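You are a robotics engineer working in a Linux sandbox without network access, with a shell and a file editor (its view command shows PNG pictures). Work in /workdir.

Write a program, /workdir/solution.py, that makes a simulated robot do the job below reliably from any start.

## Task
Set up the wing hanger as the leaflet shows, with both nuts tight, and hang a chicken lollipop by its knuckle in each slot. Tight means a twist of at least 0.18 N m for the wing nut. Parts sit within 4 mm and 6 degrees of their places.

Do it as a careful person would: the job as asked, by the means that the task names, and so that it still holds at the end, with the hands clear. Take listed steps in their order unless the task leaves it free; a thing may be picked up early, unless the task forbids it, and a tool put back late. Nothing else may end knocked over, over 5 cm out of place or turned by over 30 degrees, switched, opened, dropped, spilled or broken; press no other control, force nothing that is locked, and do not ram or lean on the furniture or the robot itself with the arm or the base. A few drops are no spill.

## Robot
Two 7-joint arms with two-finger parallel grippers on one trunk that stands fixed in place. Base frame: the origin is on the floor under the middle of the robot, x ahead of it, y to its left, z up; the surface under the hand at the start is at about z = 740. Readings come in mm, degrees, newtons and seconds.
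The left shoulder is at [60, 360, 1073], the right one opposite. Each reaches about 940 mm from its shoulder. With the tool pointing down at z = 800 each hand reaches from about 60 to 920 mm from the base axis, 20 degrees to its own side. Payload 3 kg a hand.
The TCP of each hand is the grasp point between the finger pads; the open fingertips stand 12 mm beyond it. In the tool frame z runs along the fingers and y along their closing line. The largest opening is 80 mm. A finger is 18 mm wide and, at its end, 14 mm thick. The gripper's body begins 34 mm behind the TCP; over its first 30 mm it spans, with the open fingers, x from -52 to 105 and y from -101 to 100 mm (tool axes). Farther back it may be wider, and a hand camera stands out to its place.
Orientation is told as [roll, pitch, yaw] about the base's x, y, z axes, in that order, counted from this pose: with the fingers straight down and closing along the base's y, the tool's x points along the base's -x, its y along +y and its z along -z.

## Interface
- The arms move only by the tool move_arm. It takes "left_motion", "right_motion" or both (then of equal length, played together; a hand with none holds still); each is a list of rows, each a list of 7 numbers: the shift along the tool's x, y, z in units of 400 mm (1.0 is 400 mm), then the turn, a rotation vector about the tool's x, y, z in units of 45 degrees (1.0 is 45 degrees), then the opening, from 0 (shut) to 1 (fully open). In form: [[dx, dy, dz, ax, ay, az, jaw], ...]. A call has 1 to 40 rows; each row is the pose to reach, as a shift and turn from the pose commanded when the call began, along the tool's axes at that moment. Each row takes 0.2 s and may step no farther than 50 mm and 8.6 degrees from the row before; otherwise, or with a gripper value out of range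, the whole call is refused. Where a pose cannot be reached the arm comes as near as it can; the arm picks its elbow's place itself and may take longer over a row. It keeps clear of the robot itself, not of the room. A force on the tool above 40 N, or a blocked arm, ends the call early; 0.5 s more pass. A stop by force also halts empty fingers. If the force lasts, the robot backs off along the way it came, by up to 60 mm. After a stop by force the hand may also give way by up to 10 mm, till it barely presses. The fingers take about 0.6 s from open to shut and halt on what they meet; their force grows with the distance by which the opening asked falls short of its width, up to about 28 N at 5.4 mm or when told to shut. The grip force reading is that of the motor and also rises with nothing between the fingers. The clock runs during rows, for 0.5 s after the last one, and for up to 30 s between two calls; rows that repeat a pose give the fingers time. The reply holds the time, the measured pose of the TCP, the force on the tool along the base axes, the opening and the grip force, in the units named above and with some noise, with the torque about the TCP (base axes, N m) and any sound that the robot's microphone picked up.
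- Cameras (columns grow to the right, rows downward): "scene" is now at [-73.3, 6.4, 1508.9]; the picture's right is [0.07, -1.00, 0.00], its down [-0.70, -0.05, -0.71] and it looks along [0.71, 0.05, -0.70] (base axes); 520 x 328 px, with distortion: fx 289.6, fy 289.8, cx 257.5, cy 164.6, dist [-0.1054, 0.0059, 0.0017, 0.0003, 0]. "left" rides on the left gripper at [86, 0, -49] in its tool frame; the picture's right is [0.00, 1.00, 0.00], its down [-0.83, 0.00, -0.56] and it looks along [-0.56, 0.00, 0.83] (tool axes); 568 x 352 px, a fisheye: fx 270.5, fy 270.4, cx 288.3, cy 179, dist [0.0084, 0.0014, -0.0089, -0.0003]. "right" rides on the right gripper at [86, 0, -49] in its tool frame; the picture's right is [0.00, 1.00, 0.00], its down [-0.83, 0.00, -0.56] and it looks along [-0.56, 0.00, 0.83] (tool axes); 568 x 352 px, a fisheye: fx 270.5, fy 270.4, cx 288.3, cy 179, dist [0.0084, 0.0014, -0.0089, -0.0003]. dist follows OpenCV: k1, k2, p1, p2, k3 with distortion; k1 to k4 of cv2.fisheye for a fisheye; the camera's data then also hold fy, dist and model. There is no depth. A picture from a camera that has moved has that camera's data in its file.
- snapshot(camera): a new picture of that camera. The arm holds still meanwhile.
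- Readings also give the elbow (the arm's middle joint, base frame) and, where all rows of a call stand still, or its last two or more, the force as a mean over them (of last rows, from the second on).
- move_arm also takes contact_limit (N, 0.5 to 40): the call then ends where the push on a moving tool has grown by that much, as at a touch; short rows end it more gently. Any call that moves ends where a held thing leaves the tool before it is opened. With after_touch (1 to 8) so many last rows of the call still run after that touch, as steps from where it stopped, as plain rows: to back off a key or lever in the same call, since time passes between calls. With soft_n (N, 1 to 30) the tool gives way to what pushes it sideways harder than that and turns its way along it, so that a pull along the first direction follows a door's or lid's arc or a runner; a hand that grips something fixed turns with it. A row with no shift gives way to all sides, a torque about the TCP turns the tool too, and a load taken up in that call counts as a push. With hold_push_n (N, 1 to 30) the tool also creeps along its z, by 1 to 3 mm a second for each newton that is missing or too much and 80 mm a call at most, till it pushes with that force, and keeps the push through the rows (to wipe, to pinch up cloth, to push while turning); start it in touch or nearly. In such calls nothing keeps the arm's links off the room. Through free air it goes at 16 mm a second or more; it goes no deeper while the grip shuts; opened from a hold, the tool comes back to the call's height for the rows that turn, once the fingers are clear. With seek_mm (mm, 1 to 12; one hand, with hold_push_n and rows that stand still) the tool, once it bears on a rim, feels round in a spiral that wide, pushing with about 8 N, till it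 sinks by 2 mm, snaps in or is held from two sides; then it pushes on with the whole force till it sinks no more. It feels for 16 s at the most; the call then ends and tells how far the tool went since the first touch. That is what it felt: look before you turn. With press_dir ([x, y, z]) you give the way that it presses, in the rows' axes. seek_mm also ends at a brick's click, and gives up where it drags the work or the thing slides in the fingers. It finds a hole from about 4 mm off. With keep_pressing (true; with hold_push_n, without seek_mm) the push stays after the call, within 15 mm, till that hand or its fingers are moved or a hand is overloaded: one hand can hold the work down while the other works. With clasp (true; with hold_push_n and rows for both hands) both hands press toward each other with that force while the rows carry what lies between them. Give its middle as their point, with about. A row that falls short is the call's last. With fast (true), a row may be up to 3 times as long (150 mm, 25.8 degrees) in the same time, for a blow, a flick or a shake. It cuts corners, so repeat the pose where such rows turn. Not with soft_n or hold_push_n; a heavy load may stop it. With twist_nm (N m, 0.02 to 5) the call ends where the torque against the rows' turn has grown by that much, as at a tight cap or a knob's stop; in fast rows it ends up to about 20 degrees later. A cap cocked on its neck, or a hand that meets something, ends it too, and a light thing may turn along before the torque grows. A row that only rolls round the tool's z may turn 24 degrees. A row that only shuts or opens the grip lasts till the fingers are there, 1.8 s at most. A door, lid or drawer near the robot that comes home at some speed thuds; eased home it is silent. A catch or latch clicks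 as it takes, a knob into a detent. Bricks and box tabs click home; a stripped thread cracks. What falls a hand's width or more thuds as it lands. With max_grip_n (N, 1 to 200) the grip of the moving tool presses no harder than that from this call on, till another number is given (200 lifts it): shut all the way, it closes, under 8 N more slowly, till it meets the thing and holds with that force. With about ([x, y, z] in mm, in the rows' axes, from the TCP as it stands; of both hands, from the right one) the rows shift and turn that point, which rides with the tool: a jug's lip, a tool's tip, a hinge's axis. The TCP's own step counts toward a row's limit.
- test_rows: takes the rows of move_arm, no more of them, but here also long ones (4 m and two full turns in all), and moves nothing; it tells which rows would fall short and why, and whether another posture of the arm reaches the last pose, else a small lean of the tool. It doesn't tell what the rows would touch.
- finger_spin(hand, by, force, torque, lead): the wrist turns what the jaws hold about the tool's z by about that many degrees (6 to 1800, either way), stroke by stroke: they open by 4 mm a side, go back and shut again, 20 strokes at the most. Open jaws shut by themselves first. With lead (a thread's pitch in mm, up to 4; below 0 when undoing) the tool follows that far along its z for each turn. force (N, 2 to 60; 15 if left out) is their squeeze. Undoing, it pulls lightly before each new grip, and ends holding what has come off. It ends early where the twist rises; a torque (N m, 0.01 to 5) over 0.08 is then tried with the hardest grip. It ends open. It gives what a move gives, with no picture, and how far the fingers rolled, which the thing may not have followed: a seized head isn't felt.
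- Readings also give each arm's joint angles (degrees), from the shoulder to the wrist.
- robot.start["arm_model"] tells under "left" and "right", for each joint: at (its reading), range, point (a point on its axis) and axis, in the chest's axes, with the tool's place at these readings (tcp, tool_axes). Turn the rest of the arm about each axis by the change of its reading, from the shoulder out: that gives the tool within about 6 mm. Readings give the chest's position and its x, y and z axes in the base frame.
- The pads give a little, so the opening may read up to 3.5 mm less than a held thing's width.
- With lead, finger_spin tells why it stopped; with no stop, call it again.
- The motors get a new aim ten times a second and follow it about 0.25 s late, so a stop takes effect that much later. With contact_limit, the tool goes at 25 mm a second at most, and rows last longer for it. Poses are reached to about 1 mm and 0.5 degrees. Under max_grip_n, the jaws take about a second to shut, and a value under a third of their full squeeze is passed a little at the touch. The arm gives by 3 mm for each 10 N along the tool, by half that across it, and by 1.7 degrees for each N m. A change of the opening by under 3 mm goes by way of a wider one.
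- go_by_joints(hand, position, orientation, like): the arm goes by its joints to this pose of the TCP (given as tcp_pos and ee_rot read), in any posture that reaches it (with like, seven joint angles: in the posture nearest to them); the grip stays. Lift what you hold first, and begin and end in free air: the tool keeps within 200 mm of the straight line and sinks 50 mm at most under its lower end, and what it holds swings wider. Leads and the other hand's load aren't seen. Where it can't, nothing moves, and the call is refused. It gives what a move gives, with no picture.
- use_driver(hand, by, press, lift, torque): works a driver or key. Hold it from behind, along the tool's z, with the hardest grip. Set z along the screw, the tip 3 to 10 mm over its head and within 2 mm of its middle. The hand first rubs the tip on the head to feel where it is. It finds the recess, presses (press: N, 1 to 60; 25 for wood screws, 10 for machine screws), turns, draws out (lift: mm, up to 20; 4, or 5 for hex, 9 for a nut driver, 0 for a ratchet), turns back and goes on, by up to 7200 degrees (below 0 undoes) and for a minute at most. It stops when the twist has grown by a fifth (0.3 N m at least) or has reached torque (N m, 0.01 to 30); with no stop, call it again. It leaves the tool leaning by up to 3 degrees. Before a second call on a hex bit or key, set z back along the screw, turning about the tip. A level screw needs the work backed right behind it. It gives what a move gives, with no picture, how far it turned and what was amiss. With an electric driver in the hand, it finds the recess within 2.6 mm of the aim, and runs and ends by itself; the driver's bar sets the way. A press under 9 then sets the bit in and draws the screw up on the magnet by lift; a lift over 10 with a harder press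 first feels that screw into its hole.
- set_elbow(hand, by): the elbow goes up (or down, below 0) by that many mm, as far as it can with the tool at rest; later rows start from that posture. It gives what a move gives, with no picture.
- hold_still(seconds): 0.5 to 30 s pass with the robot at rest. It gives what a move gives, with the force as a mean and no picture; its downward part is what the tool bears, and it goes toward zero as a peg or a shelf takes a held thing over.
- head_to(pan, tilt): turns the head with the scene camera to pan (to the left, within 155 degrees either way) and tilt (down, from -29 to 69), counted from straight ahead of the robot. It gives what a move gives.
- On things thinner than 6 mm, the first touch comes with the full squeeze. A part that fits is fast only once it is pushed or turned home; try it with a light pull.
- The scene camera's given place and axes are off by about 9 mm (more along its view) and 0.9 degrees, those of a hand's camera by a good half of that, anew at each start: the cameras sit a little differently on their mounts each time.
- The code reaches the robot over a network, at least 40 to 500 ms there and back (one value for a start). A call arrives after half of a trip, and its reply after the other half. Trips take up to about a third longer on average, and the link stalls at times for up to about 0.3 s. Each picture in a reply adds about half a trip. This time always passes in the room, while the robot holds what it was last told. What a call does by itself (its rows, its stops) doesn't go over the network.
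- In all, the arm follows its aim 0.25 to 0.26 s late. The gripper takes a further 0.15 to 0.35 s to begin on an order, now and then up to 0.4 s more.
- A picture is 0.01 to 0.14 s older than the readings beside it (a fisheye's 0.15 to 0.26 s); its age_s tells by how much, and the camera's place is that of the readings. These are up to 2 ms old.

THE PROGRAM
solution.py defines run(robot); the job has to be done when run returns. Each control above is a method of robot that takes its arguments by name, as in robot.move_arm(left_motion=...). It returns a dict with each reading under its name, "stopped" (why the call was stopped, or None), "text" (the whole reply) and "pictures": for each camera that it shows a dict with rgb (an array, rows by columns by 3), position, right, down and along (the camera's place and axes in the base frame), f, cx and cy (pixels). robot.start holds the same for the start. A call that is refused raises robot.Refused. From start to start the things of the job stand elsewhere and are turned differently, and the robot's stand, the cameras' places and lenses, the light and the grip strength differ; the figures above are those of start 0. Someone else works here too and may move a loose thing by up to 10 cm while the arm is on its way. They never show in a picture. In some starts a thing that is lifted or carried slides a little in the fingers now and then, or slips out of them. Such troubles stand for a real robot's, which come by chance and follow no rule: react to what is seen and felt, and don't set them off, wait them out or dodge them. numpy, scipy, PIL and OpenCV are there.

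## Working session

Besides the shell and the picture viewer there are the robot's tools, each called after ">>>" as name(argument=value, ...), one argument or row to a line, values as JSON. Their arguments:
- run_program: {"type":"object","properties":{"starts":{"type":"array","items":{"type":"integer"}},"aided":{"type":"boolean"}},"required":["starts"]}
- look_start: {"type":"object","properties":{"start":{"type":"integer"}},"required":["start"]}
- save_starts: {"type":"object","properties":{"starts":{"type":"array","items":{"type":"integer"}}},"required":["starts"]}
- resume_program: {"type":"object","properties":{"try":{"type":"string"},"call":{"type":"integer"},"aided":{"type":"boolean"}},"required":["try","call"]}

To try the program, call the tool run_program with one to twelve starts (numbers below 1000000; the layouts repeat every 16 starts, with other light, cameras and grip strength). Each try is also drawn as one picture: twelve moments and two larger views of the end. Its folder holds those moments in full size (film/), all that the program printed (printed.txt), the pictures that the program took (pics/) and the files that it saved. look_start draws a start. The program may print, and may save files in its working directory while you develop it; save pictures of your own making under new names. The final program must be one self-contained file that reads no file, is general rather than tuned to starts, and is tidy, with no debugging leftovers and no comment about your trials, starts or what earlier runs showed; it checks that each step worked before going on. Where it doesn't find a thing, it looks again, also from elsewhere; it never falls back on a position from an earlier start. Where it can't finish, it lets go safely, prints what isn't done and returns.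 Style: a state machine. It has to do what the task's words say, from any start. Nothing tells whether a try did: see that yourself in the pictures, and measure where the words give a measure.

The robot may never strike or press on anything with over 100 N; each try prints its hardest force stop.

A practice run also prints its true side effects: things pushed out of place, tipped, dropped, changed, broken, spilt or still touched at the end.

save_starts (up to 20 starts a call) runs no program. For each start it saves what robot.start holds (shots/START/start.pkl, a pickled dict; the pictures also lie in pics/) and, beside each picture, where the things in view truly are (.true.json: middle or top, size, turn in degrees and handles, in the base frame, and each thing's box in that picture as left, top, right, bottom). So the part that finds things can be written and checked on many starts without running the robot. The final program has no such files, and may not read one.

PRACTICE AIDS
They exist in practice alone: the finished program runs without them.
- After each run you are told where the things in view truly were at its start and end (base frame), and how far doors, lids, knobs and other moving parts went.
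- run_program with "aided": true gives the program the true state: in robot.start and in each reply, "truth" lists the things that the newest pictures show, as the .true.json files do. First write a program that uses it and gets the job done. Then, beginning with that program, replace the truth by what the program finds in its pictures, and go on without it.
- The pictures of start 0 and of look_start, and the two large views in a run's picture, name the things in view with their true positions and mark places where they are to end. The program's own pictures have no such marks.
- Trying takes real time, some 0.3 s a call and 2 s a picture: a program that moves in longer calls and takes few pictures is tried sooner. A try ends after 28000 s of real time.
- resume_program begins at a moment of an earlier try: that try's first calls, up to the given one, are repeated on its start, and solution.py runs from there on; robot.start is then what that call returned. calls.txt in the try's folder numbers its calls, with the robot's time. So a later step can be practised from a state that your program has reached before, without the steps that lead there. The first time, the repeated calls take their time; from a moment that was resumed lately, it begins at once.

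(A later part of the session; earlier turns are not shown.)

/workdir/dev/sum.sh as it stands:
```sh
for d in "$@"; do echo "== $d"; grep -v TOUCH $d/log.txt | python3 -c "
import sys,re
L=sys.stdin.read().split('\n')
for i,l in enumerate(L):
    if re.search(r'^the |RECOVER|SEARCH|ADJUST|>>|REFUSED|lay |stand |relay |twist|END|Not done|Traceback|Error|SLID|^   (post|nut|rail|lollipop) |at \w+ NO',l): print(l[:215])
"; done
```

>>> run_program(
  starts=[65,70,71],
  aided=true,
)

```text
start 65: the program ran to its end; ended at 1389 s after 772 calls; force stops 0; side effects: none; picture: runs/036_start65/film.png
truly, at the start (base frame, mm): hanger post middle [535.0, 225.0, 808.0], turned -90.0 degrees; hanger post middle [605.0, 225.0, 808.0], turned -90.0 degrees; slotted rail middle [394.0, 15.0, 761.0], turned -97.0 degrees; chicken lollipop middle [465.0, -393.0, 782.0], turned -35.0 degrees; chicken lollipop middle [485.0, -317.0, 796.0], turned -55.0 degrees; chicken lollipop middle [553.0, -300.0, 796.0], turned -90.0 degrees; chicken lollipop middle [623.0, -319.0, 796.0], turned 67.0 degrees; chicken lollipop middle [438.0, -235.0, 796.0], turned -74.0 degrees; chicken lollipop middle [496.0, -210.0, 796.0], turned 170.0 degrees; chicken lollipop middle [548.0, -245.0, 796.0], turned -87.0 degrees; chicken lollipop middle [569.0, -171.0, 792.0], turned -2.0 degrees; wing nut middle [361.0, 237.0, 760.0], turned -62.0 degrees; wing nut middle [381.0, 292.0, 760.0], turned -83.0 degrees; steel dish middle [520.0, -265.0, 756.0], turned -90.0 degrees; yellow prep board middle [520.0, 10.0, 755.0], turned -90.0 degrees; drip pan middle [580.0, 10.0, 766.0], turned -90.0 degrees
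truly, at the end (base frame, mm): hanger post middle [578.0, -114.0, 812.0], turned -93.0 degrees; hanger post middle [579.0, 136.0, 812.0], turned -3.0 degrees; slotted rail middle [578.0, 10.0, 865.0], turned -90.0 degrees; chicken lollipop middle [552.0, -12.0, 832.0], turned -35.0 degrees; chicken lollipop middle [548.0, 32.0, 832.0], turned -54.0 degrees; chicken lollipop middle [604.0, -58.0, 832.0], turned -90.0 degrees; chicken lollipop middle [552.0, 78.0, 832.0], turned 67.0 degrees; chicken lollipop middle [605.0, -13.0, 832.0], turned -74.0 degrees; chicken lollipop middle [606.0, 79.0, 832.0], turned 155.0 degrees; chicken lollipop middle [604.0, 34.0, 832.0], turned -131.0 degrees; chicken lollipop middle [552.0, -58.0, 832.0], turned -92.0 degrees; wing nut middle [578.0, -114.0, 868.0], turned -63.0 degrees; wing nut middle [579.0, 136.0, 868.0], turned -47.0 degrees; steel dish middle [520.0, -265.0, 756.0], turned -90.0 degrees; brown drumette middle [670.0, -438.0, 758.0], turned -176.0 degrees; yellow drumette middle [670.0, -499.0, 759.0], turned -2.0 degrees
undone [] setbacks 2

start 70: the program ran to its end; ended at 1244 s after 715 calls; force stops 0; side effects: none; picture: runs/036_start70/film.png
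truly, at the start (base frame, mm): hanger post middle [635.0, 175.0, 808.0], turned -90.0 degrees; hanger post middle [705.0, 175.0, 808.0], turned -90.0 degrees; slotted rail middle [530.0, 0.0, 761.0], turned -90.0 degrees; chicken lollipop middle [441.0, -334.0, 782.0], turned -8.0 degrees; chicken lollipop middle [580.0, -311.0, 796.0], turned 74.0 degrees; chicken lollipop middle [654.0, -350.0, 796.0], turned -90.0 degrees; chicken lollipop middle [721.0, -350.0, 796.0], turned -90.0 degrees; chicken lollipop middle [520.0, -280.0, 796.0], turned -90.0 degrees; chicken lollipop middle [573.0, -221.0, 792.0], turned 109.0 degrees; chicken lollipop middle [628.0, -212.0, 792.0], turned -80.0 degrees; chicken lollipop middle [721.0, -280.0, 796.0], turned -90.0 degrees; wing nut middle [471.0, 222.0, 760.0], turned -20.0 degrees; wing nut middle [469.0, 333.0, 760.0], turned -89.0 degrees; steel dish middle [620.0, -315.0, 756.0], turned -90.0 degrees; yellow prep board middle [620.0, -40.0, 755.0], turned -90.0 degrees; drip pan middle [680.0, -40.0, 766.0], turned -90.0 degrees
truly, at the end (base frame, mm): hanger post middle [680.0, -164.0, 812.0], turned -93.0 degrees; hanger post middle [680.0, 86.0, 812.0], turned -93.0 degrees; slotted rail middle [679.0, -39.0, 865.0], turned -90.0 degrees; chicken lollipop middle [653.0, -62.0, 832.0], turned -9.0 degrees; chicken lollipop middle [706.0, -16.0, 832.0], turned 74.0 degrees; chicken lollipop middle [652.0, -16.0, 832.0], turned -90.0 degrees; chicken lollipop middle [653.0, 29.0, 832.0], turned -90.0 degrees; chicken lollipop middle [707.0, -108.0, 832.0], turned -90.0 degrees; chicken lollipop middle [709.0, 29.0, 832.0], turned 100.0 degrees; chicken lollipop middle [653.0, -107.0, 832.0], turned -125.0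 degrees; chicken lollipop middle [706.0, -63.0, 832.0], turned -30.0 degrees; wing nut middle [680.0, -164.0, 868.0], turned 5.0 degrees; wing nut middle [680.0, 86.0, 868.0], turned -50.0 degrees; steel dish middle [620.0, -315.0, 756.0], turned -90.0 degrees
undone [] setbacks 1

start 71: the program ran to its end; ended at 1118 s after 660 calls; force stops 0; side effects: none; picture: runs/036_start71/film.png
truly, at the start (base frame, mm): hanger post middle [685.0, 225.0, 808.0], turned -90.0 degrees; hanger post middle [755.0, 225.0, 808.0], turned -90.0 degrees; slotted rail middle [580.0, 50.0, 761.0], turned -90.0 degrees; chicken lollipop middle [550.0, -304.0, 796.0], turned 95.0 degrees; chicken lollipop middle [637.0, -300.0, 796.0], turned -90.0 degrees; chicken lollipop middle [704.0, -300.0, 796.0], turned -90.0 degrees; chicken lollipop middle [760.0, -362.0, 792.0], turned -95.0 degrees; chicken lollipop middle [525.0, -171.0, 792.0], turned -44.0 degrees; chicken lollipop middle [637.0, -230.0, 796.0], turned -90.0 degrees; chicken lollipop middle [704.0, -230.0, 796.0], turned -90.0 degrees; chicken lollipop middle [758.0, -284.0, 796.0], turned -60.0 degrees; wing nut middle [615.0, 294.0, 760.0], turned -69.0 degrees; wing nut middle [545.0, 362.0, 760.0], turned 124.0 degrees; steel dish middle [670.0, -265.0, 756.0], turned -90.0 degrees; yellow prep board middle [670.0, 10.0, 755.0], turned -90.0 degrees; drip pan middle [730.0, 10.0, 766.0], turned -90.0 degrees
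truly, at the end (base frame, mm): hanger post middle [730.0, -115.0, 812.0], turned -93.0 degrees; hanger post middle [731.0, 135.0, 812.0], turned -93.0 degrees; slotted rail middle [731.0, 10.0, 865.0], turned -90.0 degrees; chicken lollipop middle [704.0, -59.0, 832.0], turned 95.0 degrees; chicken lollipop middle [703.0, 33.0, 832.0], turned -90.0 degrees; chicken lollipop middle [704.0, 79.0, 832.0], turned -89.0 degrees; chicken lollipop middle [703.0, -14.0, 832.0], turned -95.0 degrees; chicken lollipop middle [757.0, 78.0, 832.0], turned -29.0 degrees; chicken lollipop middle [757.0, 33.0, 832.0], turned -45.0 degrees; chicken lollipop middle [758.0, -58.0, 832.0], turned -120.0 degrees; chicken lollipop middle [757.0, -13.0, 832.0], turned -61.0 degrees; wing nut middle [730.0, -115.0, 868.0], turned 6.0 degrees; wing nut middle [731.0, 135.0, 868.0], turned 139.0 degrees; steel dish middle [670.0, -265.0, 756.0], turned -90.0 degrees
undone [] setbacks 0
```

```bash
cd /workdir; bash dev/sum.sh runs/036* | grep -v "torque grew"
```

```text
== runs/036_start65
   post [(-44, 215, 0.46), (24, 215, 0.39)]
   nut [(-219, 226, 0.54), (-199, 281, 0.51)]
   rail [(-186, 4, 0.75)]
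   lollipop [(-32, -256, 1.07), (-25, -311, 1.05), (-141, -245, 1.02), (-83, -221, 0.97), (-94, -327, 1.05), (-114, -403, 0.97), (43, -329, 1.02), (-10, -181, 1.0)]
the left post: the post slipped out
300s [145] RECOVER  
   at post NO true [19.8 -47.4 -51.3] tilt 90
the left post: it is not in its place
308s [152] RECOVER  
345s [170] PICK  right stand [593.6 60.4 760.8 77.0 -13.0 0.0] > [445.3 190.4 835.8 -90.0 77.0 0.0] cost 14
   twist 0.30
   twist 0.33
1121s [599] ADJUST  
END 1389s calls 772 pics 125 setbacks 2
== runs/036_start70
   post [(-45, 215, 0.48), (24, 215, 0.42)]
   nut [(-209, 261, 0.56), (-211, 372, 0.5)]
   rail [(-150, 39, 0.76)]
   lollipop [(-159, -240, 1.05), (-99, -271, 1.04), (-106, -181, 1.02), (-238, -294, 0.98), (-25, -310, 1.04), (40, -310, 1.02), (40, -240, 1.01)]
380s [201] PICK  left relay [470.2 222.5 774.5 -19.4 0.0 0.0] > [544.7 100.8 774.0 0.0 0.0 0.0] cost 11
the right wing nut: the nut slipped out
402s [213] RECOVER  
   [214] 404s l [468.9, 222.6, 875.3] [-0.1, -0.2, -19.3] F [0.5, -0.7, -1.4] T [0.02, 0.0, 0.01] gap 0.0 Ey 331.6 >> ['stopped in row 2 (left hand): the held thing left the tool; ']
428s [224] PICK  left relay [468.4 222.9 774.2 -18.5 0.0 0.0] > [544.7 60.8 774.0 0.0 0.0 0.0] cost 11
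   twist 0.31
   twist 0.31
1133s [648] SEARCH the lollipop in near slot 4 
END 1244s calls 715 pics 127 setbacks 1
== runs/036_start71
   post [(-44, 214, 0.48), (25, 214, 0.33)]
   nut [(-185, 351, 0.55), (-115, 283, 0.47)]
   rail [(-149, 39, 0.76)]
   lollipop [(-93, -239, 1.06), (-25, -239, 0.96), (-204, -180, 0.93), (-93, -309, 1.08), (-179, -313, 1.06), (28, -294, 1.1), (-25, -309, 1.05), (30, -372, 1.05)]
365s [194] PICK  left relay [615.1 293.5 773.3 -69.0 0.0 0.0] > [594.7 149.8 773.9 -0.0 0.0 0.0] cost 13
   twist 0.32
   twist 0.30
   in hand: SLID [-3.2 0.0 -0.1] ry -4.6 true [-0.5 0.2 0.3] tilt 0
END 1118s calls 660 pics 116 setbacks 0
```

```bash
cd /workdir && ls && wc -l src/*.py && ls runs | tail -15
```

```text
__pycache__
ba0.py
base.py
build.py
cam.py
dev
mont.py
pics
runs
shots
solution.py
src
start0
tab.py
tab2.py
v
  104 src/p1.py
  268 src/p2.py
  330 src/p3.py
  179 src/p4.py
  341 src/p5.py
  435 src/p6.py
 1657 total
031_start15
031_start9
032_start11
032_start8
033_start17
033_start23
034_start66
034_start78
034_start79
035_start69
035_start74
035_start76
036_start65
036_start70
036_start71
```

```bash
cd /workdir && cat src/p1.py src/p2.py
```

```text
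"""Sets up the wing hanger and hangs a chicken lollipop in each of its slots.

The work is a state machine (class Job). Things are found by fitting the edges of simple models to the pictures
of the hand cameras, which are first calibrated on the drip pan. Lengths are in mm and angles in degrees.
The pose of a thing is a 4 x 4 matrix. The pose of a hand is [x, y, z, yaw, pitch, roll]; its yaw is not wrapped,
so that it also tells how far the wrist is wound.
"""
from dataclasses import dataclass
from enum import Enum, auto
from itertools import combinations, product

import cv2
import numpy as np
from scipy.interpolate import CubicSpline
from scipy.spatial.distance import cdist
from scipy.spatial.transform import Rotation

cv2.setNumThreads(1)


# ---------------------------------------------------------------------------------------------------- geometry

Z = np.array([0.0, 0.0, 1.0])
DOWN = np.diag([-1.0, 1.0, -1.0, 1.0])
norm, inverse = np.linalg.norm, np.linalg.inv


def unit(vector):
    return vector / (norm(vector, axis=-1, keepdims=True) + 1e-9)


def wrap(angle, period=360.0):
    return (angle + period / 2) % period - period / 2


def heading(yaw):
    return np.array([np.cos(np.radians(yaw)), np.sin(np.radians(yaw)), 0.0])


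def bearing(vector):
    return np.degrees(np.arctan2(vector[1], vector[0]))


def apart(a, b):
    """The level distance between two points."""
    return norm(a[:2] - b[:2])


def grid(span, step):
    """Level shifts on a square grid of the given half width."""
    line = np.arange(-(span // step), span // step + 1) * step
    return np.stack(np.meshgrid(line, line, [0.0], indexing="ij"), -1).reshape(-1, 3)


def rigid(point=(0, 0, 0), yaw=0.0, pitch=0.0, roll=0.0):
    frame = np.eye(4)
    frame[:3, :3] = Rotation.from_euler("ZYX", [yaw, pitch, roll], degrees=True).as_matrix()
    frame[:3, 3] = point
    return frame


def nudge(change):
    """The rigid motion of a shift and a rotation vector."""
    frame = np.eye(4)
    frame[:3, :3] = cv2.Rodrigues(np.radians(change[3:6]))[0]
    frame[:3, 3] = change[:3]
    return frame


def mapped(frame, points):
    return np.asarray(points) @ frame[:3, :3].T + frame[:3, 3]


def yaw_of(frame):
    return bearing(frame[:3, 0])


def tilt_of(frame):
    return np.degrees(np.arccos(np.clip(frame[2, 2], -1, 1)))


def at(point, yaw=0.0, pitch=0.0, roll=0.0):
    return np.array([*point, yaw, pitch, roll], float)


def moved(pose, shift):
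    return pose + at(shift)


def up(pose, rise):
    return moved(pose, rise * Z)


def level(pose, z):
    return up(pose, z - pose[2])


def tool_frame(pose):
    return rigid(pose[:3], *pose[3:]) @ DOWN


def tool_pose(frame, near_yaw):
    yaw, pitch, roll = Rotation.from_matrix((frame @ DOWN)[:3, :3]).as_euler("ZYX", degrees=True)
    return at(frame[:3, 3], near_yaw + wrap(yaw - near_yaw), pitch, roll)
from p1 import *


# ---------------------------------------------------------------------------------------------------- pictures

GAMMA = 2.2
FAINT_EDGE = 0.15


def sample(image, pixels):
    flat = np.ascontiguousarray(pixels, np.float32).reshape(-1, 2)
    padded = np.concatenate([flat, np.zeros((-len(flat) % 1024, 2), np.float32)]).reshape(-1, 1024, 2)
    found = cv2.remap(image, padded, None, cv2.INTER_LINEAR, borderMode=cv2.BORDER_REPLICATE)
    return found.reshape(-1, *image.shape[2:])[:len(flat)].reshape(*pixels.shape[:-1], *image.shape[2:])


def tone_of(rgb):
    """Brightness, redness and yellowness, scaled so that their noise is alike."""
    rgb = rgb.astype(np.float32)
    light = np.sqrt(cv2.GaussianBlur(rgb, (0, 0), 0.6).mean(2) + 4)
    log = np.log(cv2.GaussianBlur(rgb, (0, 0), 0.8) + 20)
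    return np.dstack([light / 4, 2.5 * (log[..., 0] - log[..., 1]), 2.0 * (log[..., 1] - log[..., 2])])


class View:
    """One picture with its camera and, for a hand camera, the hand whose fingers hide a part of it."""

    def __init__(self, picture, mount=np.zeros(6), hand_pose=None, gap=0.0):
        self.rgb = np.asarray(picture["rgb"], np.uint8)
        self.size = np.array(self.rgb.shape[1::-1])
        self.focal = np.array([picture["f"], picture["fy"]])
        self.middle = np.array([picture["cx"], picture["cy"]])
        self.dist = np.array(picture["dist"], float)
        self.fisheye = picture["model"] == "fisheye"
        self.tool = None if hand_pose is None else tool_frame(hand_pose)
        self.gap = gap
        left, _, right = np.linalg.svd(np.array([picture["right"], picture["down"], picture["along"]], float).T)
        self.told = rigid(picture["position"])
        self.told[:3, :3] = left @ right
        self.remount(mount)
        self.tone = tone_of(self.rgb)
        self.linear = (self.rgb.astype(np.float32) / 255) ** GAMMA
        self.flows = {}

    def remount(self, mount):
        """Corrects the camera's told place by how it really sits on its mount."""
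        frame = self.told @ nudge(mount)
        self.eye, self.axes = frame[:3, 3], frame[:3, :3]

    def project(self, points):
        q, k = (points - self.eye) @ self.axes, self.dist
        if self.fisheye:
            r = np.hypot(q[..., 0], q[..., 1]) + 1e-9
            angle = np.minimum(np.arctan2(r, q[..., 2]), 1.4)
            s = angle * angle
            image = q[..., :2] * (angle * (1 + s * (k[0] + s * (k[1] + s * (k[2] + s * k[3])))) / r)[..., None]
        else:
            x, y = np.moveaxis(q[..., :2] / np.maximum(q[..., 2:], 1.0), -1, 0)
            s = np.minimum(x * x + y * y, 2.0)
            gain = 1 + s * (k[0] + s * (k[1] + s * k[4]))
            image = np.stack([x * gain + 2 * k[2] * x * y + k[3] * (s + 2 * x * x),
                              y * gain + k[2] * (s + 2 * y * y) + 2 * k[3] * x * y], -1)
        return image * self.focal + self.middle

    def shows(self, points):
        """Which of the points lie in the picture and not behind a finger."""
        pixels = self.project(points)
        shown = ((pixels > 3) & (pixels < self.size - 4)).all(-1)
        if self.fisheye:
            shown &= norm(pixels - self.middle, axis=-1) < self.focal[0] - 3
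        if self.tool is not None:
            eye, local = mapped(inverse(self.tool), self.eye), mapped(inverse(self.tool), points)
            for x in (10.0, 0.0, -10.0):
                part = (x - eye[0]) / np.minimum(local[..., 0] - eye[0], -1e-6)
                y = np.abs(eye[1] + part * (local[..., 1] - eye[1])) - self.gap / 2
                z = eye[2] + part * (local[..., 2] - eye[2])
                shown &= ~((part < 1) & (z < 13.5) & (y > -1) & (y < 15.5 + 1.1 * np.maximum(0, -z)))
        return shown

    def flow(self, blur):
        """The way that edges run at each pixel, as a doubled angle whose length is near 1 on a clear edge."""
        if blur not in self.flows:
            dx = cv2.Sobel(self.tone, cv2.CV_32F, 1, 0, scale=0.25)
            dy = cv2.Sobel(self.tone, cv2.CV_32F, 0, 1, scale=0.25)
            xx, yy, xy = (dx * dx).sum(2), (dy * dy).sum(2), (dx * dy).sum(2)
            flow = np.dstack([xx - yy, 2 * xy]) / (xx + yy + FAINT_EDGE ** 2)[..., None]
            self.flows[blur] = cv2.GaussianBlur(flow, (0, 0), blur) if blur else flow
        return self.flows[blur]

    def trace(self, pixels, normals, signs, reach):
        """How far along each normal the nearest edge lies, and how clear it is."""
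        def profile(image, offsets):
            line = pixels[:, None] + offsets[..., None] * normals[:, None]
            return sum(sample(image, line + side * (normals[:, None, ::-1] * [1, -1])) for side in (-1, 0, 1)) / 3

        steps = np.arange(-reach - 1.5, reach + 1.6, 0.5)
        tone = profile(self.tone, steps)
        change = tone[:, 4:] - tone[:, :-4]
        strength = np.where(signs[:, None] == 0, norm(change, axis=2), signs[:, None] * change[..., 0])
        steps, inner = steps[3:-3], strength[:, 1:-1]
        peaks = np.maximum(inner, 0) * ((inner >= strength[:, :-2]) & (inner > strength[:, 2:]))
        best = (peaks * np.exp(-(steps / reach) ** 2)).argmax(1)
        clear = peaks[np.arange(len(best)), best] ** 2

        fine = np.arange(-2.5, 2.6, 0.5)
        light = profile(self.linear, steps[best, None] + fine)
        change = light[:, 2:] - light[:, :-2]
        rise = np.maximum(0, (change * change[:, 3:6].sum(1, keepdims=True)).sum(2))
        rise = np.maximum(0, rise - 0.4 * rise.max(1, keepdims=True)) + 1e-10
        return steps[best] + rise @ fine[1:-1] / rise.sum(1), clear / (clear + FAINT_EDGE ** 2)


# ---------------------------------------------------------------------------------------------------- edge models
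# A shape is a list of parts. A part tells the points of its contour as seen from an eye, their tangents, and
# their signs: +1 where the picture gets brighter outward, -1 where it gets darker, 0 where that is not known.

class Edges:
    """Points on straight edges, each given with the normals of the two faces that meet there."""

    def __init__(self, rows):
        self.points, self.tangents, self.one, self.other, self.signs, self.creases = map(np.array, zip(*rows))

    def seen(self, eye):
        rays = unit(eye - self.points)
        one, other = (rays * self.one).sum(1) > 0.03, (rays * self.other).sum(1) > 0.03
        keep = (one != other) | (one & other & self.creases)
        return self.points[keep], (self.tangents * np.where(one, 1, -1)[:, None])[keep], self.signs[keep]


class Cone:
    def __init__(self, r0, z0, r1, z1, count):
        part = np.tile((np.arange(count) + 0.5) / count, 2)
        self.r, self.z, self.slope = r0 + (r1 - r0) * part, z0 + (z1 - z0) * part, (r0 - r1) / (z1 - z0)
        self.side = np.repeat([1, -1], count)

    def seen(self, eye):
        cosine = (self.r - self.slope * (eye[2] - self.z)) / (norm(eye[:2]) + 1e-9)
        angle = np.arctan2(eye[1], eye[0]) + self.side * np.arccos(np.clip(cosine, -1, 1))
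        outward = np.stack([np.cos(angle), np.sin(angle), 0 * angle], 1)
        points = outward * self.r[:, None] + self.z[:, None] * Z
        keep = np.abs(cosine) < 0.95
        return points[keep], unit(np.cross(eye - points, outward + self.slope * Z))[keep], np.zeros(keep.sum())


class Bulb:
    """A convex body of revolution, given by radii at heights."""

    def __init__(self, heights, radii, count):
        self.z = np.linspace(heights[0], heights[-1], 60)
        self.r = CubicSpline(heights, radii)(self.z)
        self.angle = np.arange(count) * 2 * np.pi / count

    def seen(self, eye):
        ray = eye - self.z.mean() * Z
        across = unit(np.cross(ray, [0.3, 0.1, 1.0]))
        outward = np.outer(np.cos(self.angle), across) + np.outer(np.sin(self.angle), np.cross(unit(ray), across))
        normals = outward + unit(ray) * self.r.max() / norm(ray)
        i = (np.outer(norm(normals[:, :2], axis=1), self.r) + np.outer(normals[:, 2], self.z)).argmax(1)
        points = unit(normals * [1, 1, 0]) * self.r[i, None] + self.z[i, None] * Z
        return points, np.cross(unit(ray), outward), np.zeros(len(points))


class Placed:
    """A whole shape as a part of a larger one."""

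    def __init__(self, shape, pose):
        self.shape, self.pose = shape, pose

    def seen(self, eye):
        eye = mapped(inverse(self.pose), eye)
        points, tangents, signs = map(np.concatenate, zip(*(part.seen(eye) for part in self.shape)))
        return mapped(self.pose, points), tangents @ self.pose[:3, :3].T, signs


def edge(a, b, one, other, step, sign, crease):
    count = max(1, round(norm(b - a) / step))
    return [(a + (b - a) * (i + 0.5) / count, unit(b - a), one, other, sign, crease) for i in range(count)]


def face(corners, z, step, sign=0):
    """The edges of a top face whose corners run anticlockwise."""
    points = [np.array([x, y, z], float) for x, y in corners]
    return [row for a, b in zip(points, points[1:] + points[:1]) for row in edge(a, b, Z, Z, step, sign, True)]


def prism(corners, low, high, step, sign=0, crease=False):
    """The edges of an upright prism; with crease also those between two faces that are both in view."""
    points = [np.array([x, y, 0], float) for x, y in corners]
    sides = list(zip(points, points[1:] + points[:1]))
    walls = [unit(np.cross(b - a, Z)) for a, b in sides]
    rows = []
    for i, (a, b) in enumerate(sides):
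        rows += edge(a + high * Z, b + high * Z, Z, walls[i], step, sign, crease)
        rows += edge(a + high * Z, a + low * Z, walls[i], walls[i - 1], step, sign, crease)
        rows += edge(a + low * Z, b + low * Z, walls[i], -Z, step, sign, crease)
    return rows


def rectangle(dx, dy, y=0.0):
    return [(-dx / 2, y - dy / 2), (dx / 2, y - dy / 2), (dx / 2, y + dy / 2), (-dx / 2, y + dy / 2)]


def circle(radius, count, y=0.0):
    return [(radius * np.cos(a), y + radius * np.sin(a)) for a in np.arange(count) * 2 * np.pi / count]


# ---------------------------------------------------------------------------------------------------- fitting

def contour(shape, view, pose):
    """The points of the shape's contour that the view shows, with their pixels, normals and signs."""
    points, tangents, signs = Placed(shape, pose).seen(view.eye)
    keep = view.shows(points)
    points, pixels = points[keep], view.project(points[keep])
    along = unit(view.project(points + 0.2 * tangents[keep]) - pixels)
    return points, pixels, along[:, ::-1] * [-1, 1], signs[keep]


def likeness(shape, views, pose, shifts=np.zeros((1, 3)), blur=0):
    """How well the edges in the views follow the shape (1 at best), for the pose moved by each of the shifts."""
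    total, count = np.zeros(len(shifts)), 10
    for view in views:
        points, _, normals, _ = contour(shape, view, pose)
        if len(points):
            wanted = np.stack([normals[:, 0] ** 2 - normals[:, 1] ** 2, 2 * normals[:, 0] * normals[:, 1]], 1)
            found = sample(view.flow(blur), view.project(points + shifts[:, None]))
            total += found.reshape(len(shifts), -1) @ wanted.ravel()
            count += len(points)
    return total / count


def fit(shape, views, pose, spread, reaches=(5, 4, 3, 2, 2, 1.5), pivot=None):
    """Moves the pose till the shape's edges lie on those of the views; gives the pose and the change made.

    spread tells how far each of three shifts and three turns about the pivot is likely to be off. Six more
    numbers do the same for the mount of the camera, which is then fitted too.
    """
    pivot = rigid(pose[:3, 3]) if pivot is None else pivot
    change, free = np.zeros(len(spread)), np.flatnonzero(spread)
    prior = np.diag(1 / np.array(spread, float)[free] ** 2)

    def motion(change):
        if len(change) > 6:
            for view in views:
                view.remount(change[6:])
        return pivot @ nudge(change) @ inverse(pivot)

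    def misses(change, marks):
        move = motion(change)
        return np.concatenate([((view.project(mapped(move, points)) - targets) * normals).sum(1)
                               for view, points, targets, normals in marks])

    for reach in reaches:
        move, marks, clarity = motion(change), [], []
        for view in views:
            points, pixels, normals, signs = contour(shape, view, move @ pose)
            if len(points):
                offsets, clear = view.trace(pixels, normals, signs, reach)
                marks.append((view, mapped(inverse(move), points), pixels + offsets[:, None] * normals, normals))
                clarity += list(clear)
        if not marks:
            break
        miss, step = misses(change, marks), np.zeros(len(free))
        slopes = np.array([misses(change + 0.01 * np.eye(len(change))[i], marks) - miss for i in free]) / 0.01
        for scale in np.maximum(reach / np.array([1, 2, 3, 3, 4]), 0.5):
            weighted = slopes * clarity / (1 + ((miss + step @ slopes) / scale) ** 2) ** 2
            step = -np.linalg.solve(weighted @ slopes.T + prior, weighted @ miss + prior @ change[free])
        change[free] += step
    return motion(change) @ pose, change
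```

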